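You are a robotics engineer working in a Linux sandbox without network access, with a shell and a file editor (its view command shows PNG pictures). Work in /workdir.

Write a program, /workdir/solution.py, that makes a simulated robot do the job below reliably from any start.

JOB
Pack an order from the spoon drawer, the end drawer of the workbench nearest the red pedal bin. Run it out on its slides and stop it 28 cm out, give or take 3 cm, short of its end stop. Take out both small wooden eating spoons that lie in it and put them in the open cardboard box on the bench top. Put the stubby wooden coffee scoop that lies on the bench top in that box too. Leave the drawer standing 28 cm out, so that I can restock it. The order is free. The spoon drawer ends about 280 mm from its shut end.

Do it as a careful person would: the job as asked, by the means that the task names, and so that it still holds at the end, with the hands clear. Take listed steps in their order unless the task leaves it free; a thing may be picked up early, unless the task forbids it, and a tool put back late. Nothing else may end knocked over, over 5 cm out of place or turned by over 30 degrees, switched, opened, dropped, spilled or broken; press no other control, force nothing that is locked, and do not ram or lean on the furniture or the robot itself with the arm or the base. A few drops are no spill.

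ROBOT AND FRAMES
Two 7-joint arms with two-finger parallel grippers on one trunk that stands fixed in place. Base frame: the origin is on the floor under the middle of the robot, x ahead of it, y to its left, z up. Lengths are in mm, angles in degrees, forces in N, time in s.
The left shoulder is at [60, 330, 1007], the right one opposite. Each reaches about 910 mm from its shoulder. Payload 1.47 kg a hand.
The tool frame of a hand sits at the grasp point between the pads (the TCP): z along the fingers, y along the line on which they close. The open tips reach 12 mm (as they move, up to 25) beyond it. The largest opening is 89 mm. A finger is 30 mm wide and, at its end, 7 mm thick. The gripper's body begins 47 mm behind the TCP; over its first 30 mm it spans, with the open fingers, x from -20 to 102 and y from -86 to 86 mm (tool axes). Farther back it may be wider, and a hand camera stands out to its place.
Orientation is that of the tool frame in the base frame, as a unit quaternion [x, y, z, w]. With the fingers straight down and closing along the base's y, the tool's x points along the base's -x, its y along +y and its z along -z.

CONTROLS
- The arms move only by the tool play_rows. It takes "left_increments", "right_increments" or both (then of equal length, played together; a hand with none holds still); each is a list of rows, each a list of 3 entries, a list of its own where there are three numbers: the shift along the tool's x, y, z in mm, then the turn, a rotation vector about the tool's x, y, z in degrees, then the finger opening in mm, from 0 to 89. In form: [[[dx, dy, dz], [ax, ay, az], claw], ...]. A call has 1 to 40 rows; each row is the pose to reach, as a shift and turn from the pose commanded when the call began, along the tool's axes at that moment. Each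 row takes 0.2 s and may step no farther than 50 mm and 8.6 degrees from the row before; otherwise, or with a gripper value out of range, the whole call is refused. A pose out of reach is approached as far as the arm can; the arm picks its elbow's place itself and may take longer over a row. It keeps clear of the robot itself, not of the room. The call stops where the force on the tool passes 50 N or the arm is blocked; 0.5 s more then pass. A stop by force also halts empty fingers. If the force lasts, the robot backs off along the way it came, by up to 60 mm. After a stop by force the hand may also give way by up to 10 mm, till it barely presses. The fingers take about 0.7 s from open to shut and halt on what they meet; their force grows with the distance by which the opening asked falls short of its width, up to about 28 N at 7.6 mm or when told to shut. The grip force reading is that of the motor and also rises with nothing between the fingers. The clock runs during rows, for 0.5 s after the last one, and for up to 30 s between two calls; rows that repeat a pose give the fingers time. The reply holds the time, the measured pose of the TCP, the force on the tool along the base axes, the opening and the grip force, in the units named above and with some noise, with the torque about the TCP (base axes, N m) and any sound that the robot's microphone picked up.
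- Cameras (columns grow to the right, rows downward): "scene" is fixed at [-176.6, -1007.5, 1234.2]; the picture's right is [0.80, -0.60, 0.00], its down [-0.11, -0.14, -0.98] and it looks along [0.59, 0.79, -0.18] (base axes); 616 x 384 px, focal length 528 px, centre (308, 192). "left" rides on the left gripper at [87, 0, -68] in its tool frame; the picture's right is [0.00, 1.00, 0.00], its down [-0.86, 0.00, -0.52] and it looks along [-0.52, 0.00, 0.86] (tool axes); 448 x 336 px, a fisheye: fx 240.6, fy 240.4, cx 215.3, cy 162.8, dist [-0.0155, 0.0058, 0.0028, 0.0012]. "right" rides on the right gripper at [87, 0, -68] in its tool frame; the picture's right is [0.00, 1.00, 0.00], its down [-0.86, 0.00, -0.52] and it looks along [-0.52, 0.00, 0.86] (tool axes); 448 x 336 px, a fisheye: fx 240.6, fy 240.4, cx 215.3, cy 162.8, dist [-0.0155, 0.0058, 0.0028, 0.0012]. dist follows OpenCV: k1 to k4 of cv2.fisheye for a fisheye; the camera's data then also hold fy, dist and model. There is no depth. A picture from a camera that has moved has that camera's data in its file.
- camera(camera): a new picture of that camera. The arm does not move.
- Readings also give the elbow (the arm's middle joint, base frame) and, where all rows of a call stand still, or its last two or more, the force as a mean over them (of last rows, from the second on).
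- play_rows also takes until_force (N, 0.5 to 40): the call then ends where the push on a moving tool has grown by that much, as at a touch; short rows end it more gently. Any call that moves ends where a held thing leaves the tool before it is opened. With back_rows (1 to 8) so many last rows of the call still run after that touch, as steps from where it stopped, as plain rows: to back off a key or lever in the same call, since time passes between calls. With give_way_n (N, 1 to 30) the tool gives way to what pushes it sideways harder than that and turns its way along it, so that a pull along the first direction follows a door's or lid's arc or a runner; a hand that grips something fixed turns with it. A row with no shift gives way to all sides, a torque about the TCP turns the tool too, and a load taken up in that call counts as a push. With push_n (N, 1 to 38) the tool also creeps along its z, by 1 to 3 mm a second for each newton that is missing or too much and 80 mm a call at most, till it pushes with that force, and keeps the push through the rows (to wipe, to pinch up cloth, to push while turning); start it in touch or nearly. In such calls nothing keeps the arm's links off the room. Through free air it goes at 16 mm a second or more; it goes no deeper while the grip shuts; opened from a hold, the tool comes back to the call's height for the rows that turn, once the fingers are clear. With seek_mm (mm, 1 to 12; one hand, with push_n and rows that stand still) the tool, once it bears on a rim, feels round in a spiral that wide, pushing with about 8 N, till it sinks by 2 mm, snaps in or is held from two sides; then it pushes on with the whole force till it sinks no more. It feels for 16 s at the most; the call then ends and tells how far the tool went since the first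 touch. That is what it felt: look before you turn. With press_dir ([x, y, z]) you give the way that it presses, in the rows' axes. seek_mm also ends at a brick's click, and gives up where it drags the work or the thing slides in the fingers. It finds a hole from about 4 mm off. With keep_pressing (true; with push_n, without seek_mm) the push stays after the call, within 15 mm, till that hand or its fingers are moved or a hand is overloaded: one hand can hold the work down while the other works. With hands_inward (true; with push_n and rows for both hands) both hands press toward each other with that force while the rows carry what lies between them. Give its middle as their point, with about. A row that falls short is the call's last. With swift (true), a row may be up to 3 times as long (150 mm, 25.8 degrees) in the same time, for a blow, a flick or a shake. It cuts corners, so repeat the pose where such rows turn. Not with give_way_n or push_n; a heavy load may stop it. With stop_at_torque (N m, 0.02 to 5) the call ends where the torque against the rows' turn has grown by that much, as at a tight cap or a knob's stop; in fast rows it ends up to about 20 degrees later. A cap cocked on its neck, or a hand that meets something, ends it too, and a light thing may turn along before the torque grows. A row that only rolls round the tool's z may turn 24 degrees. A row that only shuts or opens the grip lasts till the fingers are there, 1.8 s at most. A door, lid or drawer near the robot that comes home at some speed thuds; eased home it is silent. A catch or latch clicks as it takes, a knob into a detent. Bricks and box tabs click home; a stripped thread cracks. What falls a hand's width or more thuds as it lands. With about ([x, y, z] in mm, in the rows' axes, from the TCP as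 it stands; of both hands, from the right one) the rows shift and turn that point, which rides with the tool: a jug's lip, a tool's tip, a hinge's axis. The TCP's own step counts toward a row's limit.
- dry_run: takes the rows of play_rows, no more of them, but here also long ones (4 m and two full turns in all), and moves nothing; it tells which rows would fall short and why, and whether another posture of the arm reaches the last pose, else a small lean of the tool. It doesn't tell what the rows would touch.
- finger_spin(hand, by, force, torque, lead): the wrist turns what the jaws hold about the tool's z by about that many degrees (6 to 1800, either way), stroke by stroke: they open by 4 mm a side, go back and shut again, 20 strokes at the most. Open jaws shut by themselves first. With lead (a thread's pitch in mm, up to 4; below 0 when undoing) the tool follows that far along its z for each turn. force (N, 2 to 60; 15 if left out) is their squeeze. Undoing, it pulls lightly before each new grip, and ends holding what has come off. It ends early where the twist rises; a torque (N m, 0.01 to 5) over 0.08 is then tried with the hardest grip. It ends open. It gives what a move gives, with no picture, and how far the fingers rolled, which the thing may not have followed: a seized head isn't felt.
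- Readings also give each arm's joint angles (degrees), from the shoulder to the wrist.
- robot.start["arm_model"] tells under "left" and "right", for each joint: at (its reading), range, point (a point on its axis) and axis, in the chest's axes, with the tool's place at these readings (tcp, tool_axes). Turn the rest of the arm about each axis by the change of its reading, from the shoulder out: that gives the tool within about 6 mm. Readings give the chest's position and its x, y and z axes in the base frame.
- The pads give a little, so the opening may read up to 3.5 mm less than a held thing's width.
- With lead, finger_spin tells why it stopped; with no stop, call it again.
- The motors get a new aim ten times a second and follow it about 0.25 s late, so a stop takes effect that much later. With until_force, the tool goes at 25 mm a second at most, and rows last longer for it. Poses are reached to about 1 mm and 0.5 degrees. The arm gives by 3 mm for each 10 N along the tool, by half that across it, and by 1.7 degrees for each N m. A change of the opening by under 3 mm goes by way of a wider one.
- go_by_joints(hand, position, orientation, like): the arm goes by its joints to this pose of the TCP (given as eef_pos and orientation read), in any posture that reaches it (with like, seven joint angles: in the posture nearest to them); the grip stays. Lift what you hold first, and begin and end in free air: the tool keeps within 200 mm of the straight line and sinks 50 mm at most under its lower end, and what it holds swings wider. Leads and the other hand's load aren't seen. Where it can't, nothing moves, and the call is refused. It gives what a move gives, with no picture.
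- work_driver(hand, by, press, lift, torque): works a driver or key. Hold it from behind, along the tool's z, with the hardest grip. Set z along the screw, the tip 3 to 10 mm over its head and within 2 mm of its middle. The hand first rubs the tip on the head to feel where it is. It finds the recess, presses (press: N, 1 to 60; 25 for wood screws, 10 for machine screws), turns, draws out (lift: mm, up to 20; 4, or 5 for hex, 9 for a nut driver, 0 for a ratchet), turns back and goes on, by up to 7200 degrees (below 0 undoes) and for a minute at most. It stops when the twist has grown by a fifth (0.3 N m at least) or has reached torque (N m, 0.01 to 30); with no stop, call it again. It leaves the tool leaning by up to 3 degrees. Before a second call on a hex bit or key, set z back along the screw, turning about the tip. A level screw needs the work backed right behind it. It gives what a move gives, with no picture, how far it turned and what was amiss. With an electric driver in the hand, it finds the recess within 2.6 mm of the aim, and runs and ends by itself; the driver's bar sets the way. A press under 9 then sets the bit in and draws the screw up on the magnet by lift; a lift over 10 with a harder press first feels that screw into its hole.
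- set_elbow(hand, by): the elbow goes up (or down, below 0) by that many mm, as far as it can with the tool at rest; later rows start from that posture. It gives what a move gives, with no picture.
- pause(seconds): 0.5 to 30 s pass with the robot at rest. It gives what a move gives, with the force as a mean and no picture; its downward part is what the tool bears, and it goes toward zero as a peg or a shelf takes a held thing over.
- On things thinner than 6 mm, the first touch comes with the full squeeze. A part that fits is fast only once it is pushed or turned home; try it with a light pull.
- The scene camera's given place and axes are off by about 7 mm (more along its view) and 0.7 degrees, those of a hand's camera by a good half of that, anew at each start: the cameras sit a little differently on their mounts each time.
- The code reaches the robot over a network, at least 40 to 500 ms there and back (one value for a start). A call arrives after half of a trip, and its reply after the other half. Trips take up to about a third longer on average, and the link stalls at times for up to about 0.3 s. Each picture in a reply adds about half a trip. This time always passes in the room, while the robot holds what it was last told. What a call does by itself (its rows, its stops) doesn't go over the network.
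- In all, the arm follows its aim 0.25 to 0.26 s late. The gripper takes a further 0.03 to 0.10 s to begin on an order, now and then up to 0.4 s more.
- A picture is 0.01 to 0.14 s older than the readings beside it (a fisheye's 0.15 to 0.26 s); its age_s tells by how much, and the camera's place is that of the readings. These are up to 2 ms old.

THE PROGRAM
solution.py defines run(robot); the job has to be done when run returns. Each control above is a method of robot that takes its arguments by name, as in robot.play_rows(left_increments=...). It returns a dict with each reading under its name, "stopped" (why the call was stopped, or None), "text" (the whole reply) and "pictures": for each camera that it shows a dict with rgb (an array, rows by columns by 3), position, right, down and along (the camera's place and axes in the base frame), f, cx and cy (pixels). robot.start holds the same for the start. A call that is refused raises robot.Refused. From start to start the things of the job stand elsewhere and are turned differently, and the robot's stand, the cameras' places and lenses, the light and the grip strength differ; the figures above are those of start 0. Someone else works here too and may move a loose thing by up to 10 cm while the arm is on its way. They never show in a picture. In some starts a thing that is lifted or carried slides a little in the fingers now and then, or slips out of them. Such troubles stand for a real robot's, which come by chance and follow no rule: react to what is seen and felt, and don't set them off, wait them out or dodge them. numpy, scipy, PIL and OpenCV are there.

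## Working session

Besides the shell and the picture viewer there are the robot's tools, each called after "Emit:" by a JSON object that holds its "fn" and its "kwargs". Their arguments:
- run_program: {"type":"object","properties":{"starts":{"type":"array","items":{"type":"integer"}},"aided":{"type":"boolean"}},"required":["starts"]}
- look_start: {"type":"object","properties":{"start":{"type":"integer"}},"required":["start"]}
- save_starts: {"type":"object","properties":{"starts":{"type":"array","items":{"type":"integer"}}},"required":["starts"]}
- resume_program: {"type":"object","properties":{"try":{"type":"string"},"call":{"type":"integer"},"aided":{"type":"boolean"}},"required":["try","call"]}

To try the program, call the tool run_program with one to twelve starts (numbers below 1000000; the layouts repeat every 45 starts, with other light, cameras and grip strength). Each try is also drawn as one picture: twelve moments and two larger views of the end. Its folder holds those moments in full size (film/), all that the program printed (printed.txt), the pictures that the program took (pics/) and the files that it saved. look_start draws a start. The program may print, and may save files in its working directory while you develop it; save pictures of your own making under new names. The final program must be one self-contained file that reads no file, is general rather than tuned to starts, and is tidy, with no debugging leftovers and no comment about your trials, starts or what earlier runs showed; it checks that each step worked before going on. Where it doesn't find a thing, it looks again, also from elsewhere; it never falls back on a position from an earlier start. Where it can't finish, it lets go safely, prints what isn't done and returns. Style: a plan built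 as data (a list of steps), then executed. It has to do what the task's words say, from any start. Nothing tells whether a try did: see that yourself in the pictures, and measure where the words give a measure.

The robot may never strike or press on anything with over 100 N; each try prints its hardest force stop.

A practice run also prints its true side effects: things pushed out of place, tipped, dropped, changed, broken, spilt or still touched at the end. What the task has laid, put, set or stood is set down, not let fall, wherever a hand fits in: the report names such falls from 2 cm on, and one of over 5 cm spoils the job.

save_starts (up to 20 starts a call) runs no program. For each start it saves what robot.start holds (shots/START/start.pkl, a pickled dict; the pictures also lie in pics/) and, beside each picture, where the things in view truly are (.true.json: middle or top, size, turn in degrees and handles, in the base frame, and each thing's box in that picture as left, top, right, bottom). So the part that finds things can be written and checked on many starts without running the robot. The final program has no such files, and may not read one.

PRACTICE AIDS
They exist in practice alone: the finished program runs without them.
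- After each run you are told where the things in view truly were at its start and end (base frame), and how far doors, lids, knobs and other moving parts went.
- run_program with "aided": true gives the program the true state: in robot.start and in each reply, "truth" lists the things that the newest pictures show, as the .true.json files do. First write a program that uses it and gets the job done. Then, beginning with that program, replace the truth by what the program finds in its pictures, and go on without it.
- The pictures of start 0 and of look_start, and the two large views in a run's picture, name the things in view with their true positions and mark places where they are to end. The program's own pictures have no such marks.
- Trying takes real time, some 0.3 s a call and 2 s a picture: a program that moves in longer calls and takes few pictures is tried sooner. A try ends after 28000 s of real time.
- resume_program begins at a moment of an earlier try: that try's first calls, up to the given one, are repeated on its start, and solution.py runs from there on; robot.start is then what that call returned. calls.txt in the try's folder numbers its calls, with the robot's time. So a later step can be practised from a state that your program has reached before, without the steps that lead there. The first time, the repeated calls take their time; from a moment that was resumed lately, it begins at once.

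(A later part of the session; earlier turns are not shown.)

Emit:
{"fn": "run_program", "kwargs": {"starts": [0,1,2,3,4,6,7,8,10,11,12,13], "aided": true}}

```text
start 0: the program ran to its end; ended at 93 s after 42 calls; force stops 0; side effects: none; picture: runs/009_start0/film.png
truly, at the start (base frame, mm): spoon drawer middle [816.0, 48.0, 723.0], slid to 0.0 (shut 0.0, open 330.0); order box middle [811.0, 3.0, 925.0], turned -89.0 degrees; finished coffee scoop middle [819.0, 283.0, 890.0], turned 141.0 degrees
truly, at the end (base frame, mm): spoon drawer middle [536.0, 48.0, 723.0], slid to 279.6 (shut 0.0, open 330.0); finished eating spoon middle [609.0, 140.0, 704.0], turned 9.0 degrees; order box middle [811.0, 3.0, 925.0], turned -89.0 degrees; finished eating spoon middle [589.0, -3.0, 704.0], turned 34.0 degrees; finished coffee scoop middle [819.0, 283.0, 890.0], turned 141.0 degrees
truly, parts that move: spoon drawer slides from 0 (shut) to 330 (open) mm: 0 at the start, 0 to 279.6 on the way, 279.6 at the end; scoop drawer slides from 0 (shut) to 330 (open) mm: 0 at the start, 0 to 0 on the way, 0 at the end

start 1: the program ran to its end; ended at 92 s after 42 calls; force stops 0; side effects: none; picture: runs/009_start1/film.png
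truly, at the start (base frame, mm): spoon drawer middle [816.0, 48.0, 723.0], slid to 0.0 (shut 0.0, open 330.0); order box middle [757.0, -147.0, 925.0], turned 177.0 degrees; finished coffee scoop middle [784.0, 174.0, 890.0], turned 30.0 degrees
truly, at the end (base frame, mm): spoon drawer middle [534.0, 48.0, 723.0], slid to 281.7 (shut 0.0, open 330.0); finished eating spoon middle [610.0, -69.0, 704.0], turned 175.0 degrees; order box middle [757.0, -147.0, 925.0], turned 177.0 degrees; finished eating spoon middle [497.0, 57.0, 704.0], turned 169.0 degrees; finished coffee scoop middle [784.0, 174.0, 890.0], turned 30.0 degrees
truly, parts that move: spoon drawer slides from 0 (shut) to 330 (open) mm: 0 at the start, 0 to 281.7 on the way, 281.7 at the end; scoop drawer slides from 0 (shut) to 330 (open) mm: 0 at the start, 0 to 0 on the way, 0 at the end

start 2: the program ran to its end; ended at 88 s after 40 calls; force stops 0; side effects: none; picture: runs/009_start2/film.png
truly, at the start (base frame, mm): spoon drawer middle [816.0, -52.0, 723.0], slid to 0.0 (shut 0.0, open 330.0); order box middle [731.0, -299.0, 925.0], turned -86.0 degrees; finished coffee scoop middle [784.0, 44.0, 890.0], turned -171.0 degrees
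truly, at the end (base frame, mm): spoon drawer middle [539.0, -52.0, 723.0], slid to 277.0 (shut 0.0, open 330.0); finished eating spoon middle [660.0, 68.0, 704.0], turned -18.0 degrees; order box middle [731.0, -299.0, 925.0], turned -86.0 degrees; finished eating spoon middle [637.0, -100.0, 704.0], turned 131.0 degrees; finished coffee scoop middle [784.0, 44.0, 890.0], turned -171.0 degrees
truly, parts that move: spoon drawer slides from 0 (shut) to 330 (open) mm: 0 at the start, 0 to 277 on the way, 277 at the end; scoop drawer slides from 0 (shut) to 330 (open) mm: 0 at the start, 0 to 0 on the way, 0 at the end

start 3: the program ran to its end; ended at 93 s after 42 calls; force stops 0; side effects: none; picture: runs/009_start3/film.png
truly, at the start (base frame, mm): spoon drawer middle [866.0, 48.0, 723.0], slid to 0.0 (shut 0.0, open 330.0); order box middle [766.0, -34.0, 925.0], turned -73.0 degrees; finished coffee scoop middle [872.0, 217.0, 890.0], turned 3.0 degrees
truly, at the end (base frame, mm): spoon drawer middle [584.0, 48.0, 723.0], slid to 281.9 (shut 0.0, open 330.0); finished eating spoon middle [544.0, 132.0, 704.0], turned 7.0 degrees; order box middle [766.0, -34.0, 925.0], turned -73.0 degrees; finished eating spoon middle [740.0, -41.0, 704.0], turned -46.0 degrees; finished coffee scoop middle [872.0, 217.0, 890.0], turned 3.0 degrees
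truly, parts that move: spoon drawer slides from 0 (shut) to 330 (open) mm: 0 at the start, 0 to 281.9 on the way, 281.9 at the end; scoop drawer slides from 0 (shut) to 330 (open) mm: 0 at the start, 0 to 0 on the way, 0 at the end

start 4: the program ran to its end; ended at 92 s after 42 calls; force stops 0; side effects: none; picture: runs/009_start4/film.png
truly, at the start (base frame, mm): spoon drawer middle [866.0, 48.0, 723.0], slid to 0.0 (shut 0.0, open 330.0); order box middle [797.0, -11.0, 925.0], turned 40.0 degrees; finished coffee scoop middle [876.0, 264.0, 890.0], turned 159.0 degrees
truly, at the end (base frame, mm): spoon drawer middle [586.0, 48.0, 723.0], slid to 279.3 (shut 0.0, open 330.0); finished eating spoon middle [561.0, 129.0, 704.0], turned 3.0 degrees; order box middle [797.0, -11.0, 925.0], turned 40.0 degrees; finished eating spoon middle [604.0, -33.0, 704.0], turned -15.0 degrees; finished coffee scoop middle [876.0, 264.0, 890.0], turned 159.0 degrees
truly, parts that move: spoon drawer slides from 0 (shut) to 330 (open) mm: 0 at the start, 0 to 279.3 on the way, 279.3 at the end; scoop drawer slides from 0 (shut) to 330 (open) mm: 0 at the start, 0 to 0 on the way, 0 at the end

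start 6: the program ran to its end; ended at 94 s after 42 calls; force stops 0; side effects: none; picture: runs/009_start6/film.png
truly, at the start (base frame, mm): spoon drawer middle [766.0, -2.0, 723.0], slid to 0.0 (shut 0.0, open 330.0); order box middle [784.0, -127.0, 925.0], turned -84.0 degrees; finished coffee scoop middle [804.0, 126.0, 890.0], turned 111.0 degrees
truly, at the end (base frame, mm): spoon drawer middle [487.0, -2.0, 723.0], slid to 278.8 (shut 0.0, open 330.0); finished eating spoon middle [572.0, 96.0, 704.0], turned -179.0 degrees; order box middle [784.0, -127.0, 925.0], turned -84.0 degrees; finished eating spoon middle [457.0, -104.0, 704.0], turned 36.0 degrees; finished coffee scoop middle [804.0, 126.0, 890.0], turned 111.0 degrees
truly, parts that move: spoon drawer slides from 0 (shut) to 330 (open) mm: 0 at the start, 0 to 278.8 on the way, 278.8 at the end; scoop drawer slides from 0 (shut) to 330 (open) mm: 0 at the start, 0 to 0 on the way, 0 at the end

start 7: the program ran to its end; ended at 96 s after 42 calls; force stops 0; side effects: none; picture: runs/009_start7/film.png
truly, at the start (base frame, mm): spoon drawer middle [866.0, -2.0, 723.0], slid to 0.0 (shut 0.0, open 330.0); order box middle [828.0, -108.0, 925.0], turned -121.0 degrees; finished coffee scoop middle [757.0, 222.0, 890.0], turned -127.0 degrees
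truly, at the end (base frame, mm): spoon drawer middle [587.0, -2.0, 723.0], slid to 279.1 (shut 0.0, open 330.0); finished eating spoon middle [711.0, 73.0, 704.0], turned 173.0 degrees; order box middle [828.0, -108.0, 925.0], turned -121.0 degrees; finished eating spoon middle [534.0, -130.0, 704.0], turned -162.0 degrees; finished coffee scoop middle [757.0, 222.0, 890.0], turned -127.0 degrees
truly, parts that move: spoon drawer slides from 0 (shut) to 330 (open) mm: 0 at the start, 0 to 279.1 on the way, 279.1 at the end; scoop drawer slides from 0 (shut) to 330 (open) mm: 0 at the start, 0 to 0 on the way, 0 at the end

start 8: the program ran to its end; ended at 110 s after 42 calls; force stops 0; side effects: none; picture: runs/009_start8/film.png
truly, at the start (base frame, mm): spoon drawer middle [816.0, 48.0, 723.0], slid to 0.0 (shut 0.0, open 330.0); order box middle [811.0, 8.0, 925.0], turned -98.0 degrees; finished coffee scoop middle [796.0, 277.0, 890.0], turned 54.0 degrees
truly, at the end (base frame, mm): spoon drawer middle [536.0, 48.0, 723.0], slid to 280.0 (shut 0.0, open 330.0); finished eating spoon middle [489.0, -64.0, 704.0], turned -8.0 degrees; order box middle [811.0, 8.0, 925.0], turned -98.0 degrees; finished eating spoon middle [673.0, 41.0, 704.0], turned -12.0 degrees; finished coffee scoop middle [796.0, 277.0, 890.0], turned 54.0 degrees
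truly, parts that move: spoon drawer slides from 0 (shut) to 330 (open) mm: 0 at the start, 0 to 280 on the way, 280 at the end; scoop drawer slides from 0 (shut) to 330 (open) mm: 0 at the start, 0 to 0 on the way, 0 at the end

start 10: the program ran to its end; ended at 93 s after 42 calls; force stops 0; side effects: none; picture: runs/009_start10/film.png
truly, at the start (base frame, mm): spoon drawer middle [766.0, 48.0, 723.0], slid to 0.0 (shut 0.0, open 330.0); order box middle [687.0, 19.0, 925.0], turned 88.0 degrees; finished coffee scoop middle [756.0, 262.0, 890.0], turned 93.0 degrees
truly, at the end (base frame, mm): spoon drawer middle [486.0, 48.0, 723.0], slid to 279.5 (shut 0.0, open 330.0); finished eating spoon middle [488.0, -62.0, 704.0], turned -162.0 degrees; order box middle [687.0, 19.0, 925.0], turned 88.0 degrees; finished eating spoon middle [553.0, 103.0, 704.0], turned 39.0 degrees; finished coffee scoop middle [756.0, 262.0, 890.0], turned 93.0 degrees
truly, parts that move: spoon drawer slides from 0 (shut) to 330 (open) mm: 0 at the start, 0 to 279.5 on the way, 279.5 at the end; scoop drawer slides from 0 (shut) to 330 (open) mm: 0 at the start, 0 to 0 on the way, 0 at the end

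start 11: the program ran to its end; ended at 90 s after 40 calls; force stops 0; side effects: none; picture: runs/009_start11/film.png
truly, at the start (base frame, mm): spoon drawer middle [816.0, -2.0, 723.0], slid to 0.0 (shut 0.0, open 330.0); order box middle [749.0, -183.0, 925.0], turned 82.0 degrees; finished coffee scoop middle [846.0, 247.0, 890.0], turned -38.0 degrees
truly, at the end (base frame, mm): spoon drawer middle [535.0, -2.0, 723.0], slid to 280.2 (shut 0.0, open 330.0); finished eating spoon middle [534.0, -2.0, 704.0], turned 1.0 degrees; order box middle [749.0, -183.0, 925.0], turned 82.0 degrees; finished eating spoon middle [583.0, -96.0, 704.0], turned 178.0 degrees; finished coffee scoop middle [846.0, 247.0, 890.0], turned -38.0 degrees
truly, parts that move: spoon drawer slides from 0 (shut) to 330 (open) mm: 0 at the start, 0 to 280.2 on the way, 280.2 at the end; scoop drawer slides from 0 (shut) to 330 (open) mm: 0 at the start, 0 to 0 on the way, 0 at the end

start 12: the program ran to its end; ended at 97 s after 40 calls; force stops 0; side effects: none; picture: runs/009_start12/film.png
truly, at the start (base frame, mm): spoon drawer middle [816.0, -52.0, 723.0], slid to 0.0 (shut 0.0, open 330.0); order box middle [781.0, -176.0, 925.0], turned 168.0 degrees; finished coffee scoop middle [721.0, 103.0, 890.0], turned -82.0 degrees
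truly, at the end (base frame, mm): spoon drawer middle [536.0, -52.0, 723.0], slid to 280.0 (shut 0.0, open 330.0); finished eating spoon middle [489.0, -149.0, 704.0], turned -29.0 degrees; order box middle [781.0, -176.0, 925.0], turned 168.0 degrees; finished eating spoon middle [569.0, 77.0, 704.0], turned 169.0 degrees; finished coffee scoop middle [721.0, 103.0, 890.0], turned -82.0 degrees
truly, parts that move: spoon drawer slides from 0 (shut) to 330 (open) mm: 0 at the start, 0 to 280 on the way, 280 at the end

start 13: the program ran to its end; ended at 105 s after 42 calls; force stops 0; side effects: none; picture: runs/009_start13/film.png
truly, at the start (base frame, mm): spoon drawer middle [816.0, 48.0, 723.0], slid to 0.0 (shut 0.0, open 330.0); order box middle [691.0, 49.0, 925.0], turned -94.0 degrees; finished coffee scoop middle [866.0, 223.0, 890.0], turned -123.0 degrees
truly, at the end (base frame, mm): spoon drawer middle [537.0, 48.0, 723.0], slid to 278.3 (shut 0.0, open 330.0); finished eating spoon middle [525.0, 119.0, 704.0], turned -180.0 degrees; order box middle [691.0, 49.0, 925.0], turned -94.0 degrees; finished eating spoon middle [511.0, -21.0, 704.0], turned -9.0 degrees; finished coffee scoop middle [866.0, 223.0, 890.0], turned -123.0 degrees
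truly, parts that move: spoon drawer slides from 0 (shut) to 330 (open) mm: 0 at the start, 0 to 278.3 on the way, 278.3 at the end; scoop drawer slides from 0 (shut) to 330 (open) mm: 0 at the start, 0 to 0 on the way, 0 at the end
```

Emit:
{"fn": "run_program", "kwargs": {"starts": [14,16,17,18,19,20,21,22,23,24,25,26], "aided": true}}

```text
start 14: the program ran to its end; ended at 107 s after 42 calls; force stops 0; side effects: none; picture: runs/010_start14/film.png
truly, at the start (base frame, mm): spoon drawer middle [816.0, -2.0, 723.0], slid to 0.0 (shut 0.0, open 330.0); order box middle [752.0, -24.0, 925.0], turned 28.0 degrees; finished coffee scoop middle [846.0, 225.0, 890.0], turned 94.0 degrees
truly, at the end (base frame, mm): spoon drawer middle [536.0, -2.0, 723.0], slid to 280.2 (shut 0.0, open 330.0); finished eating spoon middle [498.0, 91.0, 704.0], turned 173.0 degrees; order box middle [752.0, -24.0, 925.0], turned 28.0 degrees; finished eating spoon middle [678.0, -31.0, 704.0], turned -24.0 degrees; finished coffee scoop middle [846.0, 225.0, 890.0], turned 94.0 degrees
truly, parts that move: spoon drawer slides from 0 (shut) to 330 (open) mm: 0 at the start, 0 to 280.2 on the way, 280.2 at the end; scoop drawer slides from 0 (shut) to 330 (open) mm: 0 at the start, 0 to 0 on the way, 0 at the end

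start 16: the program ran to its end; ended at 101 s after 42 calls; force stops 0; side effects: none; picture: runs/010_start16/film.png
truly, at the start (base frame, mm): spoon drawer middle [766.0, -2.0, 723.0], slid to 0.0 (shut 0.0, open 330.0); order box middle [693.0, -37.0, 925.0], turned -32.0 degrees; finished coffee scoop middle [797.0, 253.0, 890.0], turned 153.0 degrees
truly, at the end (base frame, mm): spoon drawer middle [487.0, -2.0, 723.0], slid to 278.3 (shut 0.0, open 330.0); finished eating spoon middle [544.0, 116.0, 704.0], turned -32.0 degrees; order box middle [693.0, -37.0, 925.0], turned -32.0 degrees; finished eating spoon middle [530.0, -44.0, 704.0], turned 27.0 degrees; finished coffee scoop middle [797.0, 253.0, 890.0], turned 153.0 degrees
truly, parts that move: spoon drawer slides from 0 (shut) to 330 (open) mm: 0 at the start, 0 to 278.3 on the way, 278.3 at the end; scoop drawer slides from 0 (shut) to 330 (open) mm: 0 at the start, 0 to 0 on the way, 0 at the end

start 17: the program ran to its end; ended at 95 s after 40 calls; force stops 0; side effects: none; picture: runs/010_start17/film.png
truly, at the start (base frame, mm): spoon drawer middle [866.0, -52.0, 723.0], slid to 0.0 (shut 0.0, open 330.0); order box middle [811.0, -184.0, 925.0], turned -115.0 degrees; finished coffee scoop middle [722.0, 59.0, 890.0], turned -4.0 degrees
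truly, at the end (base frame, mm): spoon drawer middle [586.0, -52.0, 723.0], slid to 279.3 (shut 0.0, open 330.0); finished eating spoon middle [611.0, -6.0, 704.0], turned 1.0 degrees; order box middle [811.0, -184.0, 925.0], turned -115.0 degrees; finished eating spoon middle [537.0, -92.0, 704.0], turned -1.0 degrees; finished coffee scoop middle [722.0, 59.0, 890.0], turned -4.0 degrees
truly, parts that move: spoon drawer slides from 0 (shut) to 330 (open) mm: 0 at the start, 0 to 279.3 on the way, 279.3 at the end

start 18: the program ran to its end; ended at 92 s after 42 calls; force stops 0; side effects: none; picture: runs/010_start18/film.png
truly, at the start (base frame, mm): spoon drawer middle [816.0, -2.0, 723.0], slid to 0.0 (shut 0.0, open 330.0); order box middle [742.0, -114.0, 925.0], turned 36.0 degrees; finished coffee scoop middle [737.0, 169.0, 890.0], turned 173.0 degrees
truly, at the end (base frame, mm): spoon drawer middle [538.0, -2.0, 723.0], slid to 278.1 (shut 0.0, open 330.0); finished eating spoon middle [478.0, 42.0, 704.0], turned -65.0 degrees; order box middle [742.0, -114.0, 925.0], turned 36.0 degrees; finished eating spoon middle [597.0, -102.0, 704.0], turned 180.0 degrees; finished coffee scoop middle [737.0, 169.0, 890.0], turned 173.0 degrees
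truly, parts that move: spoon drawer slides from 0 (shut) to 330 (open) mm: 0 at the start, 0 to 278.1 on the way, 278.1 at the end; scoop drawer slides from 0 (shut) to 330 (open) mm: 0 at the start, 0 to 0 on the way, 0 at the end

start 19: the program ran to its end; ended at 93 s after 42 calls; force stops 0; side effects: none; picture: runs/010_start19/film.png
truly, at the start (base frame, mm): spoon drawer middle [866.0, -2.0, 723.0], slid to 0.0 (shut 0.0, open 330.0); order box middle [797.0, -58.0, 925.0], turned 81.0 degrees; finished coffee scoop middle [844.0, 200.0, 890.0], turned 79.0 degrees
truly, at the end (base frame, mm): spoon drawer middle [586.0, -2.0, 723.0], slid to 279.7 (shut 0.0, open 330.0); finished eating spoon middle [728.0, -114.0, 704.0], turned 38.0 degrees; order box middle [817.0, 2.0, 925.0], turned 81.0 degrees; finished eating spoon middle [702.0, 105.0, 704.0], turned 39.0 degrees; finished coffee scoop middle [844.0, 200.0, 890.0], turned 79.0 degrees
truly, parts that move: spoon drawer slides from 0 (shut) to 330 (open) mm: 0 at the start, 0 to 279.7 on the way, 279.7 at the end; scoop drawer slides from 0 (shut) to 330 (open) mm: 0 at the start, 0 to 0 on the way, 0 at the end

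start 20: the program ran to its end; ended at 94 s after 42 calls; force stops 0; side effects: none; picture: runs/010_start20/film.png
truly, at the start (base frame, mm): spoon drawer middle [866.0, 48.0, 723.0], slid to 0.0 (shut 0.0, open 330.0); order box middle [807.0, -2.0, 925.0], turned -96.0 degrees; finished coffee scoop middle [906.0, 282.0, 890.0], turned 53.0 degrees
truly, at the end (base frame, mm): spoon drawer middle [589.0, 48.0, 723.0], slid to 276.9 (shut 0.0, open 330.0); finished eating spoon middle [651.0, 159.0, 704.0], turned -154.0 degrees; order box middle [807.0, -2.0, 925.0], turned -96.0 degrees; finished eating spoon middle [734.0, 12.0, 704.0], turned -131.0 degrees; finished coffee scoop middle [906.0, 282.0, 890.0], turned 53.0 degrees
truly, parts that move: spoon drawer slides from 0 (shut) to 330 (open) mm: 0 at the start, 0 to 276.9 on the way, 276.9 at the end; scoop drawer slides from 0 (shut) to 330 (open) mm: 0 at the start, 0 to 0 on the way, 0 at the end

start 21: the program ran to its end; ended at 98 s after 42 calls; force stops 0; side effects: none; picture: runs/010_start21/film.png
truly, at the start (base frame, mm): spoon drawer middle [866.0, -52.0, 723.0], slid to 0.0 (shut 0.0, open 330.0); order box middle [813.0, -85.0, 925.0], turned 118.0 degrees; finished coffee scoop middle [831.0, 192.0, 890.0], turned 145.0 degrees
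truly, at the end (base frame, mm): spoon drawer middle [587.0, -52.0, 723.0], slid to 279.1 (shut 0.0, open 330.0); finished eating spoon middle [535.0, 29.0, 704.0], turned 13.0 degrees; order box middle [813.0, -85.0, 925.0], turned 118.0 degrees; finished eating spoon middle [719.0, -90.0, 704.0], turned 125.0 degrees; finished coffee scoop middle [831.0, 192.0, 890.0], turned 145.0 degrees
truly, parts that move: spoon drawer slides from 0 (shut) to 330 (open) mm: 0 at the start, 0 to 279.1 on the way, 279.1 at the end

start 22: the program ran to its end; ended at 94 s after 42 calls; force stops 0; side effects: none; picture: runs/010_start22/film.png
truly, at the start (base frame, mm): spoon drawer middle [766.0, 48.0, 723.0], slid to 0.0 (shut 0.0, open 330.0); order box middle [774.0, -95.0, 925.0], turned 91.0 degrees; finished coffee scoop middle [680.0, 176.0, 890.0], turned -159.0 degrees
truly, at the end (base frame, mm): spoon drawer middle [485.0, 48.0, 723.0], slid to 280.9 (shut 0.0, open 330.0); finished eating spoon middle [574.0, 171.0, 704.0], turned 6.0 degrees; order box middle [774.0, -95.0, 925.0], turned 91.0 degrees; finished eating spoon middle [451.0, 33.0, 704.0], turned 23.0 degrees; finished coffee scoop middle [680.0, 176.0, 890.0], turned -159.0 degrees
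truly, parts that move: spoon drawer slides from 0 (shut) to 330 (open) mm: 0 at the start, 0 to 280.9 on the way, 280.9 at the end; scoop drawer slides from 0 (shut) to 330 (open) mm: 0 at the start, 0 to 0 on the way, 0 at the end

start 23: the program ran to its end; ended at 97 s after 40 calls; force stops 0; side effects: none; picture: runs/010_start23/film.png
truly, at the start (base frame, mm): spoon drawer middle [866.0, 48.0, 723.0], slid to 0.0 (shut 0.0, open 330.0); order box middle [827.0, -186.0, 925.0], turned -96.0 degrees; finished coffee scoop middle [831.0, 225.0, 890.0], turned -56.0 degrees
truly, at the end (base frame, mm): spoon drawer middle [586.0, 48.0, 723.0], slid to 279.6 (shut 0.0, open 330.0); finished eating spoon middle [483.0, 40.0, 704.0], turned -91.0 degrees; order box middle [827.0, -186.0, 925.0], turned -96.0 degrees; finished eating spoon middle [736.0, 139.0, 704.0], turned 120.0 degrees; finished coffee scoop middle [831.0, 225.0, 890.0], turned -56.0 degrees
truly, parts that move: spoon drawer slides from 0 (shut) to 330 (open) mm: 0 at the start, 0 to 279.6 on the way, 279.6 at the end; scoop drawer slides from 0 (shut) to 330 (open) mm: 0 at the start, 0 to 0 on the way, 0 at the end

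start 24: the program ran to its end; ended at 90 s after 40 calls; force stops 0; side effects: none; picture: runs/010_start24/film.png
truly, at the start (base frame, mm): spoon drawer middle [866.0, -52.0, 723.0], slid to 0.0 (shut 0.0, open 330.0); order box middle [837.0, -244.0, 925.0], turned 2.0 degrees; finished coffee scoop middle [822.0, 134.0, 890.0], turned 92.0 degrees
truly, at the end (base frame, mm): spoon drawer middle [588.0, -52.0, 723.0], slid to 277.8 (shut 0.0, open 330.0); finished eating spoon middle [541.0, 58.0, 704.0], turned -31.0 degrees; order box middle [837.0, -244.0, 925.0], turned 2.0 degrees; finished eating spoon middle [586.0, -128.0, 704.0], turned -10.0 degrees; finished coffee scoop middle [822.0, 134.0, 890.0], turned 92.0 degrees
truly, parts that move: spoon drawer slides from 0 (shut) to 330 (open) mm: 0 at the start, 0 to 277.8 on the way, 277.8 at the end; scoop drawer slides from 0 (shut) to 330 (open) mm: 0 at the start, 0 to 0 on the way, 0 at the end

start 25: the program ran to its end; ended at 99 s after 42 calls; force stops 0; side effects: none; picture: runs/010_start25/film.png
truly, at the start (base frame, mm): spoon drawer middle [816.0, -2.0, 723.0], slid to 0.0 (shut 0.0, open 330.0); order box middle [782.0, -53.0, 925.0], turned 0.0 degrees; finished coffee scoop middle [851.0, 142.0, 890.0], turned 124.0 degrees
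truly, at the end (base frame, mm): spoon drawer middle [535.0, -2.0, 723.0], slid to 280.5 (shut 0.0, open 330.0); finished eating spoon middle [492.0, 117.0, 704.0], turned -148.0 degrees; order box middle [782.0, -53.0, 925.0], turned 0.0 degrees; finished eating spoon middle [469.0, -50.0, 704.0], turned 105.0 degrees; finished coffee scoop middle [851.0, 142.0, 890.0], turned 124.0 degrees
truly, parts that move: spoon drawer slides from 0 (shut) to 330 (open) mm: 0 at the start, 0 to 280.5 on the way, 280.5 at the end; scoop drawer slides from 0 (shut) to 330 (open) mm: 0 at the start, 0 to 0 on the way, 0 at the end

start 26: the program ran to its end; ended at 96 s after 42 calls; force stops 0; side effects: none; picture: runs/010_start26/film.png
truly, at the start (base frame, mm): spoon drawer middle [816.0, 48.0, 723.0], slid to 0.0 (shut 0.0, open 330.0); order box middle [749.0, -144.0, 925.0], turned -154.0 degrees; finished coffee scoop middle [685.0, 242.0, 890.0], turned -19.0 degrees
truly, at the end (base frame, mm): spoon drawer middle [535.0, 48.0, 723.0], slid to 280.9 (shut 0.0, open 330.0); finished eating spoon middle [565.0, 189.0, 704.0], turned -167.0 degrees; order box middle [749.0, -144.0, 925.0], turned -154.0 degrees; finished eating spoon middle [529.0, 32.0, 704.0], turned 33.0 degrees; finished coffee scoop middle [685.0, 242.0, 890.0], turned -19.0 degrees
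truly, parts that move: spoon drawer slides from 0 (shut) to 330 (open) mm: 0 at the start, 0 to 280.9 on the way, 280.9 at the end; scoop drawer slides from 0 (shut) to 330 (open) mm: 0 at the start, 0 to 0 on the way, 0 at the end
```

Emit:
{"fn": "run_program", "kwargs": {"starts": [27,28,29,30,31,32,33,34,35,36,37,38], "aided": true}}

```text
start 27: the program ran to its end; ended at 100 s after 42 calls; force stops 0; side effects: none; picture: runs/011_start27/film.png
truly, at the start (base frame, mm): spoon drawer middle [816.0, -2.0, 723.0], slid to 0.0 (shut 0.0, open 330.0); order box middle [795.0, -73.0, 925.0], turned 100.0 degrees; finished coffee scoop middle [668.0, 245.0, 890.0], turned -62.0 degrees
truly, at the end (base frame, mm): spoon drawer middle [538.0, -2.0, 723.0], slid to 277.7 (shut 0.0, open 330.0); finished eating spoon middle [537.0, 81.0, 704.0], turned -6.0 degrees; order box middle [795.0, -73.0, 925.0], turned 100.0 degrees; finished eating spoon middle [625.0, -97.0, 704.0], turned -122.0 degrees; finished coffee scoop middle [668.0, 245.0, 890.0], turned -62.0 degrees
truly, parts that move: spoon drawer slides from 0 (shut) to 330 (open) mm: 0 at the start, 0 to 277.7 on the way, 277.7 at the end; scoop drawer slides from 0 (shut) to 330 (open) mm: 0 at the start, 0 to 0 on the way, 0 at the end

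start 28: the program ran to its end; ended at 98 s after 42 calls; force stops 0; side effects: none; picture: runs/011_start28/film.png
truly, at the start (base frame, mm): spoon drawer middle [866.0, 48.0, 723.0], slid to 0.0 (shut 0.0, open 330.0); order box middle [769.0, -118.0, 925.0], turned -95.0 degrees; finished coffee scoop middle [749.0, 160.0, 890.0], turned -103.0 degrees
truly, at the end (base frame, mm): spoon drawer middle [586.0, 48.0, 723.0], slid to 279.4 (shut 0.0, open 330.0); finished eating spoon middle [655.0, 103.0, 704.0], turned -179.0 degrees; order box middle [769.0, -118.0, 925.0], turned -95.0 degrees; finished eating spoon middle [643.0, 23.0, 704.0], turned -4.0 degrees; finished coffee scoop middle [749.0, 160.0, 890.0], turned -103.0 degrees
truly, parts that move: spoon drawer slides from 0 (shut) to 330 (open) mm: 0 at the start, 0 to 279.4 on the way, 279.4 at the end; scoop drawer slides from 0 (shut) to 330 (open) mm: 0 at the start, 0 to 0 on the way, 0 at the end

start 29: the program ran to its end; ended at 103 s after 42 calls; force stops 0; side effects: none; picture: runs/011_start29/film.png
truly, at the start (base frame, mm): spoon drawer middle [866.0, -2.0, 723.0], slid to 0.0 (shut 0.0, open 330.0); order box middle [785.0, -105.0, 925.0], turned 7.0 degrees; finished coffee scoop middle [764.0, 186.0, 890.0], turned -87.0 degrees
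truly, at the end (base frame, mm): spoon drawer middle [585.0, -2.0, 723.0], slid to 280.4 (shut 0.0, open 330.0); finished eating spoon middle [594.0, 61.0, 704.0], turned -178.0 degrees; order box middle [785.0, -105.0, 925.0], turned 7.0 degrees; finished eating spoon middle [538.0, -111.0, 704.0], turned 10.0 degrees; finished coffee scoop middle [764.0, 186.0, 890.0], turned -87.0 degrees
truly, parts that move: spoon drawer slides from 0 (shut) to 330 (open) mm: 0 at the start, 0 to 280.4 on the way, 280.4 at the end; scoop drawer slides from 0 (shut) to 330 (open) mm: 0 at the start, 0 to 0 on the way, 0 at the end

start 30: the program ran to its end; ended at 98 s after 42 calls; force stops 0; side effects: none; picture: runs/011_start30/film.png
truly, at the start (base frame, mm): spoon drawer middle [816.0, -2.0, 723.0], slid to 0.0 (shut 0.0, open 330.0); order box middle [763.0, -118.0, 925.0], turned 26.0 degrees; finished coffee scoop middle [706.0, 102.0, 890.0], turned 20.0 degrees
truly, at the end (base frame, mm): spoon drawer middle [534.0, -2.0, 723.0], slid to 281.6 (shut 0.0, open 330.0); finished eating spoon middle [522.0, 79.0, 704.0], turned -2.0 degrees; order box middle [763.0, -118.0, 925.0], turned 26.0 degrees; finished eating spoon middle [590.0, 9.0, 704.0], turned 10.0 degrees; finished coffee scoop middle [706.0, 102.0, 890.0], turned 20.0 degrees
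truly, parts that move: spoon drawer slides from 0 (shut) to 330 (open) mm: 0 at the start, 0 to 281.6 on the way, 281.6 at the end; scoop drawer slides from 0 (shut) to 330 (open) mm: 0 at the start, 0 to 0 on the way, 0 at the end

start 31: the program ran to its end; ended at 90 s after 40 calls; force stops 0; side effects: none; picture: runs/011_start31/film.png
truly, at the start (base frame, mm): spoon drawer middle [766.0, -52.0, 723.0], slid to 0.0 (shut 0.0, open 330.0); order box middle [728.0, -209.0, 925.0], turned -113.0 degrees; finished coffee scoop middle [795.0, 202.0, 890.0], turned 92.0 degrees
truly, at the end (base frame, mm): spoon drawer middle [486.0, -52.0, 723.0], slid to 279.3 (shut 0.0, open 330.0); finished eating spoon middle [609.0, 73.0, 704.0], turned -1.0 degrees; order box middle [728.0, -209.0, 925.0], turned -113.0 degrees; finished eating spoon middle [584.0, -111.0, 704.0], turned 78.0 degrees; finished coffee scoop middle [795.0, 202.0, 890.0], turned 92.0 degrees
truly, parts that move: spoon drawer slides from 0 (shut) to 330 (open) mm: 0 at the start, 0 to 279.3 on the way, 279.3 at the end; scoop drawer slides from 0 (shut) to 330 (open) mm: 0 at the start, 0 to 0 on the way, 0 at the end

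start 32: the program ran to its end; ended at 91 s after 40 calls; force stops 0; side effects: none; picture: runs/011_start32/film.png
truly, at the start (base frame, mm): spoon drawer middle [766.0, -2.0, 723.0], slid to 0.0 (shut 0.0, open 330.0); order box middle [648.0, -182.0, 925.0], turned -96.0 degrees; finished coffee scoop middle [831.0, 167.0, 890.0], turned 88.0 degrees
truly, at the end (base frame, mm): spoon drawer middle [487.0, -2.0, 723.0], slid to 279.1 (shut 0.0, open 330.0); finished eating spoon middle [631.0, 6.0, 704.0], turned 17.0 degrees; order box middle [648.0, -182.0, 925.0], turned -96.0 degrees; finished eating spoon middle [450.0, -68.0, 704.0], turned -143.0 degrees; finished coffee scoop middle [831.0, 167.0, 890.0], turned 88.0 degrees
truly, parts that move: spoon drawer slides from 0 (shut) to 330 (open) mm: 0 at the start, 0 to 279.1 on the way, 279.1 at the end; scoop drawer slides from 0 (shut) to 330 (open) mm: 0 at the start, 0 to 0 on the way, 0 at the end

start 33: the program ran to its end; ended at 87 s after 40 calls; force stops 0; side effects: none; picture: runs/011_start33/film.png
truly, at the start (base frame, mm): spoon drawer middle [816.0, -2.0, 723.0], slid to 0.0 (shut 0.0, open 330.0); order box middle [756.0, -164.0, 925.0], turned 41.0 degrees; finished coffee scoop middle [717.0, 157.0, 890.0], turned -105.0 degrees
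truly, at the end (base frame, mm): spoon drawer middle [537.0, -2.0, 723.0], slid to 278.6 (shut 0.0, open 330.0); finished eating spoon middle [552.0, 113.0, 704.0], turned 156.0 degrees; order box middle [756.0, -164.0, 925.0], turned 41.0 degrees; finished eating spoon middle [474.0, -32.0, 704.0], turned 129.0 degrees; finished coffee scoop middle [717.0, 157.0, 890.0], turned -105.0 degrees
truly, parts that move: spoon drawer slides from 0 (shut) to 330 (open) mm: 0 at the start, 0 to 278.6 on the way, 278.6 at the end; scoop drawer slides from 0 (shut) to 330 (open) mm: 0 at the start, 0 to 0 on the way, 0 at the end

start 34: the program ran to its end; ended at 96 s after 42 calls; force stops 0; side effects: none; picture: runs/011_start34/film.png
truly, at the start (base frame, mm): spoon drawer middle [866.0, 48.0, 723.0], slid to 0.0 (shut 0.0, open 330.0); order box middle [842.0, -113.0, 925.0], turned -83.0 degrees; finished coffee scoop middle [846.0, 276.0, 890.0], turned -72.0 degrees
truly, at the end (base frame, mm): spoon drawer middle [586.0, 48.0, 723.0], slid to 280.0 (shut 0.0, open 330.0); finished eating spoon middle [739.0, 107.0, 704.0], turned -98.0 degrees; order box middle [842.0, -113.0, 925.0], turned -83.0 degrees; finished eating spoon middle [749.0, -23.0, 704.0], turned 179.0 degrees; finished coffee scoop middle [846.0, 276.0, 890.0], turned -72.0 degrees
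truly, parts that move: spoon drawer slides from 0 (shut) to 330 (open) mm: 0 at the start, 0 to 280 on the way, 280 at the end; scoop drawer slides from 0 (shut) to 330 (open) mm: 0 at the start, 0 to 0 on the way, 0 at the end

start 35: the program ran to its end; ended at 103 s after 44 calls; force stops 0; side effects: none; picture: runs/011_start35/film.png
truly, at the start (base frame, mm): spoon drawer middle [866.0, -2.0, 723.0], slid to 0.0 (shut 0.0, open 330.0); order box middle [832.0, -53.0, 925.0], turned 0.0 degrees; finished coffee scoop middle [759.0, 128.0, 890.0], turned 44.0 degrees
truly, at the end (base frame, mm): spoon drawer middle [586.0, -2.0, 723.0], slid to 279.5 (shut 0.0, open 330.0); finished eating spoon middle [758.0, 18.0, 704.0], turned 93.0 degrees; order box middle [832.0, -53.0, 925.0], turned 0.0 degrees; finished eating spoon middle [738.0, -144.0, 704.0], turned 8.0 degrees; finished coffee scoop middle [759.0, 128.0, 890.0], turned 44.0 degrees
truly, parts that move: spoon drawer slides from 0 (shut) to 330 (open) mm: 0 at the start, 0 to 279.5 on the way, 279.5 at the end; scoop drawer slides from 0 (shut) to 330 (open) mm: 0 at the start, 0 to 0 on the way, 0 at the end

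start 36: the program ran to its end; ended at 99 s after 42 calls; force stops 0; side effects: none; picture: runs/011_start36/film.png
truly, at the start (base frame, mm): spoon drawer middle [816.0, -2.0, 723.0], slid to 0.0 (shut 0.0, open 330.0); order box middle [753.0, -54.0, 925.0], turned -1.0 degrees; finished coffee scoop middle [672.0, 150.0, 890.0], turned -117.0 degrees
truly, at the end (base frame, mm): spoon drawer middle [536.0, -2.0, 723.0], slid to 279.7 (shut 0.0, open 330.0); finished eating spoon middle [642.0, 110.0, 704.0], turned 178.0 degrees; order box middle [753.0, -54.0, 925.0], turned -1.0 degrees; finished eating spoon middle [639.0, -115.0, 704.0], turned 175.0 degrees; finished coffee scoop middle [672.0, 150.0, 890.0], turned -117.0 degrees
truly, parts that move: spoon drawer slides from 0 (shut) to 330 (open) mm: 0 at the start, 0 to 279.7 on the way, 279.7 at the end; scoop drawer slides from 0 (shut) to 330 (open) mm: 0 at the start, 0 to 0 on the way, 0 at the end

start 37: the program ran to its end; ended at 100 s after 42 calls; force stops 0; side effects: none; picture: runs/011_start37/film.png
truly, at the start (base frame, mm): spoon drawer middle [816.0, 48.0, 723.0], slid to 0.0 (shut 0.0, open 330.0); order box middle [702.0, -58.0, 925.0], turned -98.0 degrees; finished coffee scoop middle [849.0, 252.0, 890.0], turned -90.0 degrees
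truly, at the end (base frame, mm): spoon drawer middle [537.0, 48.0, 723.0], slid to 279.2 (shut 0.0, open 330.0); finished eating spoon middle [617.0, 75.0, 704.0], turned -26.0 degrees; order box middle [702.0, -58.0, 925.0], turned -98.0 degrees; finished eating spoon middle [556.0, -71.0, 704.0], turned 163.0 degrees; finished coffee scoop middle [849.0, 252.0, 890.0], turned -90.0 degrees
truly, parts that move: spoon drawer slides from 0 (shut) to 330 (open) mm: 0 at the start, 0 to 279.2 on the way, 279.2 at the end; scoop drawer slides from 0 (shut) to 330 (open) mm: 0 at the start, 0 to 0 on the way, 0 at the end

start 38: the program ran to its end; ended at 92 s after 42 calls; force stops 0; side effects: none; picture: runs/011_start38/film.png
truly, at the start (base frame, mm): spoon drawer middle [816.0, -2.0, 723.0], slid to 0.0 (shut 0.0, open 330.0); order box middle [751.0, -76.0, 925.0], turned -78.0 degrees; finished coffee scoop middle [712.0, 254.0, 890.0], turned -18.0 degrees
truly, at the end (base frame, mm): spoon drawer middle [537.0, -2.0, 723.0], slid to 278.3 (shut 0.0, open 330.0); finished eating spoon middle [498.0, 126.0, 704.0], turned -10.0 degrees; order box middle [751.0, -76.0, 925.0], turned -78.0 degrees; finished eating spoon middle [495.0, -1.0, 704.0], turned -11.0 degrees; finished coffee scoop middle [712.0, 254.0, 890.0], turned -18.0 degrees
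truly, parts that move: spoon drawer slides from 0 (shut) to 330 (open) mm: 0 at the start, 0 to 278.3 on the way, 278.3 at the end; scoop drawer slides from 0 (shut) to 330 (open) mm: 0 at the start, 0 to 0 on the way, 0 at the end
```

Emit:
{"fn": "run_program", "kwargs": {"starts": [39,40,41,42,43,44,5], "aided": true}}

```text
start 39: the program ran to its end; ended at 96 s after 40 calls; force stops 0; side effects: none; picture: runs/012_start39/film.png
truly, at the start (base frame, mm): spoon drawer middle [766.0, -2.0, 723.0], slid to 0.0 (shut 0.0, open 330.0); order box middle [674.0, -165.0, 925.0], turned 95.0 degrees; finished coffee scoop middle [764.0, 97.0, 890.0], turned -162.0 degrees
truly, at the end (base frame, mm): spoon drawer middle [486.0, -2.0, 723.0], slid to 279.6 (shut 0.0, open 330.0); finished eating spoon middle [601.0, 146.0, 704.0], turned -10.0 degrees; order box middle [674.0, -165.0, 925.0], turned 95.0 degrees; finished eating spoon middle [473.0, -40.0, 704.0], turned -38.0 degrees; finished coffee scoop middle [764.0, 97.0, 890.0], turned -162.0 degrees
truly, parts that move: spoon drawer slides from 0 (shut) to 330 (open) mm: 0 at the start, 0 to 279.6 on the way, 279.6 at the end; scoop drawer slides from 0 (shut) to 330 (open) mm: 0 at the start, 0 to 0 on the way, 0 at the end

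start 40: the program ran to its end; ended at 102 s after 42 calls; force stops 0; side effects: none; picture: runs/012_start40/film.png
truly, at the start (base frame, mm): spoon drawer middle [866.0, -2.0, 723.0], slid to 0.0 (shut 0.0, open 330.0); order box middle [806.0, -94.0, 925.0], turned -165.0 degrees; finished coffee scoop middle [823.0, 116.0, 890.0], turned 161.0 degrees
truly, at the end (base frame, mm): spoon drawer middle [584.0, -2.0, 723.0], slid to 281.6 (shut 0.0, open 330.0); finished eating spoon middle [604.0, 90.0, 704.0], turned 4.0 degrees; order box middle [806.0, -94.0, 925.0], turned -165.0 degrees; finished eating spoon middle [585.0, -30.0, 704.0], turned -129.0 degrees; finished coffee scoop middle [823.0, 116.0, 890.0], turned 161.0 degrees
truly, parts that move: spoon drawer slides from 0 (shut) to 330 (open) mm: 0 at the start, 0 to 281.6 on the way, 281.6 at the end; scoop drawer slides from 0 (shut) to 330 (open) mm: 0 at the start, 0 to 0 on the way, 0 at the end

start 41: the program ran to its end; ended at 110 s after 40 calls; force stops 0; side effects: none; picture: runs/012_start41/film.png
truly, at the start (base frame, mm): spoon drawer middle [766.0, -2.0, 723.0], slid to 0.0 (shut 0.0, open 330.0); order box middle [696.0, -234.0, 925.0], turned -179.0 degrees; finished coffee scoop middle [648.0, 123.0, 890.0], turned 78.0 degrees
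truly, at the end (base frame, mm): spoon drawer middle [487.0, -2.0, 723.0], slid to 279.1 (shut 0.0, open 330.0); finished eating spoon middle [545.0, 87.0, 704.0], turned 10.0 degrees; order box middle [696.0, -234.0, 925.0], turned -179.0 degrees; finished eating spoon middle [541.0, -46.0, 704.0], turned -52.0 degrees; finished coffee scoop middle [648.0, 123.0, 890.0], turned 78.0 degrees
truly, parts that move: spoon drawer slides from 0 (shut) to 330 (open) mm: 0 at the start, 0 to 279.1 on the way, 279.1 at the end; scoop drawer slides from 0 (shut) to 330 (open) mm: 0 at the start, 0 to 0 on the way, 0 at the end

start 42: the program ran to its end; ended at 91 s after 42 calls; force stops 0; side effects: none; picture: runs/012_start42/film.png
truly, at the start (base frame, mm): spoon drawer middle [816.0, -2.0, 723.0], slid to 0.0 (shut 0.0, open 330.0); order box middle [792.0, -92.0, 925.0], turned -73.0 degrees; finished coffee scoop middle [820.0, 161.0, 890.0], turned -118.0 degrees
truly, at the end (base frame, mm): spoon drawer middle [537.0, -2.0, 723.0], slid to 279.1 (shut 0.0, open 330.0); finished eating spoon middle [589.0, -56.0, 704.0], turned 0.0 degrees; order box middle [792.0, -92.0, 925.0], turned -73.0 degrees; finished eating spoon middle [583.0, 134.0, 704.0], turned 11.0 degrees; finished coffee scoop middle [820.0, 161.0, 890.0], turned -118.0 degrees
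truly, parts that move: spoon drawer slides from 0 (shut) to 330 (open) mm: 0 at the start, 0 to 279.1 on the way, 279.1 at the end; scoop drawer slides from 0 (shut) to 330 (open) mm: 0 at the start, 0 to 0 on the way, 0 at the end

start 43: the program ran to its end; ended at 93 s after 40 calls; force stops 0; side effects: none; picture: runs/012_start43/film.png
truly, at the start (base frame, mm): spoon drawer middle [766.0, -52.0, 723.0], slid to 0.0 (shut 0.0, open 330.0); order box middle [723.0, -170.0, 925.0], turned -170.0 degrees; finished coffee scoop middle [775.0, 224.0, 890.0], turned 28.0 degrees
truly, at the end (base frame, mm): spoon drawer middle [488.0, -52.0, 723.0], slid to 277.8 (shut 0.0, open 330.0); finished eating spoon middle [385.0, 31.0, 704.0], turned 92.0 degrees; order box middle [723.0, -170.0, 925.0], turned -170.0 degrees; finished eating spoon middle [656.0, -141.0, 704.0], turned 179.0 degrees; finished coffee scoop middle [775.0, 224.0, 890.0], turned 28.0 degrees
truly, parts that move: spoon drawer slides from 0 (shut) to 330 (open) mm: 0 at the start, 0 to 277.8 on the way, 277.8 at the end

start 44: the program ran to its end; ended at 105 s after 40 calls; force stops 0; side effects: none; picture: runs/012_start44/film.png
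truly, at the start (base frame, mm): spoon drawer middle [816.0, -52.0, 723.0], slid to 0.0 (shut 0.0, open 330.0); order box middle [826.0, -207.0, 925.0], turned 102.0 degrees; finished coffee scoop middle [758.0, 123.0, 890.0], turned 46.0 degrees
truly, at the end (base frame, mm): spoon drawer middle [536.0, -52.0, 723.0], slid to 279.9 (shut 0.0, open 330.0); finished eating spoon middle [679.0, 9.0, 704.0], turned 92.0 degrees; order box middle [826.0, -207.0, 925.0], turned 102.0 degrees; finished eating spoon middle [528.0, -5.0, 704.0], turned 72.0 degrees; finished coffee scoop middle [758.0, 123.0, 890.0], turned 46.0 degrees
truly, parts that move: spoon drawer slides from 0 (shut) to 330 (open) mm: 0 at the start, 0 to 279.9 on the way, 279.9 at the end; scoop drawer slides from 0 (shut) to 330 (open) mm: 0 at the start, 0 to 0 on the way, 0 at the end

start 5: the program ran to its end; ended at 102 s after 40 calls; force stops 0; side effects: none; picture: runs/012_start5/film.png
truly, at the start (base frame, mm): spoon drawer middle [766.0, -2.0, 723.0], slid to 0.0 (shut 0.0, open 330.0); order box middle [750.0, -160.0, 925.0], turned -100.0 degrees; finished coffee scoop middle [702.0, 171.0, 890.0], turned -25.0 degrees
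truly, at the end (base frame, mm): spoon drawer middle [483.0, -2.0, 723.0], slid to 282.6 (shut 0.0, open 330.0); finished eating spoon middle [523.0, 121.0, 704.0], turned 20.0 degrees; order box middle [750.0, -160.0, 925.0], turned -100.0 degrees; finished eating spoon middle [387.0, -50.0, 704.0], turned 93.0 degrees; finished coffee scoop middle [702.0, 171.0, 890.0], turned -25.0 degrees
truly, parts that move: spoon drawer slides from 0 (shut) to 330 (open) mm: 0 at the start, 0 to 282.6 on the way, 282.6 at the end; scoop drawer slides from 0 (shut) to 330 (open) mm: 0 at the start, 0 to 0 on the way, 0 at the end
```

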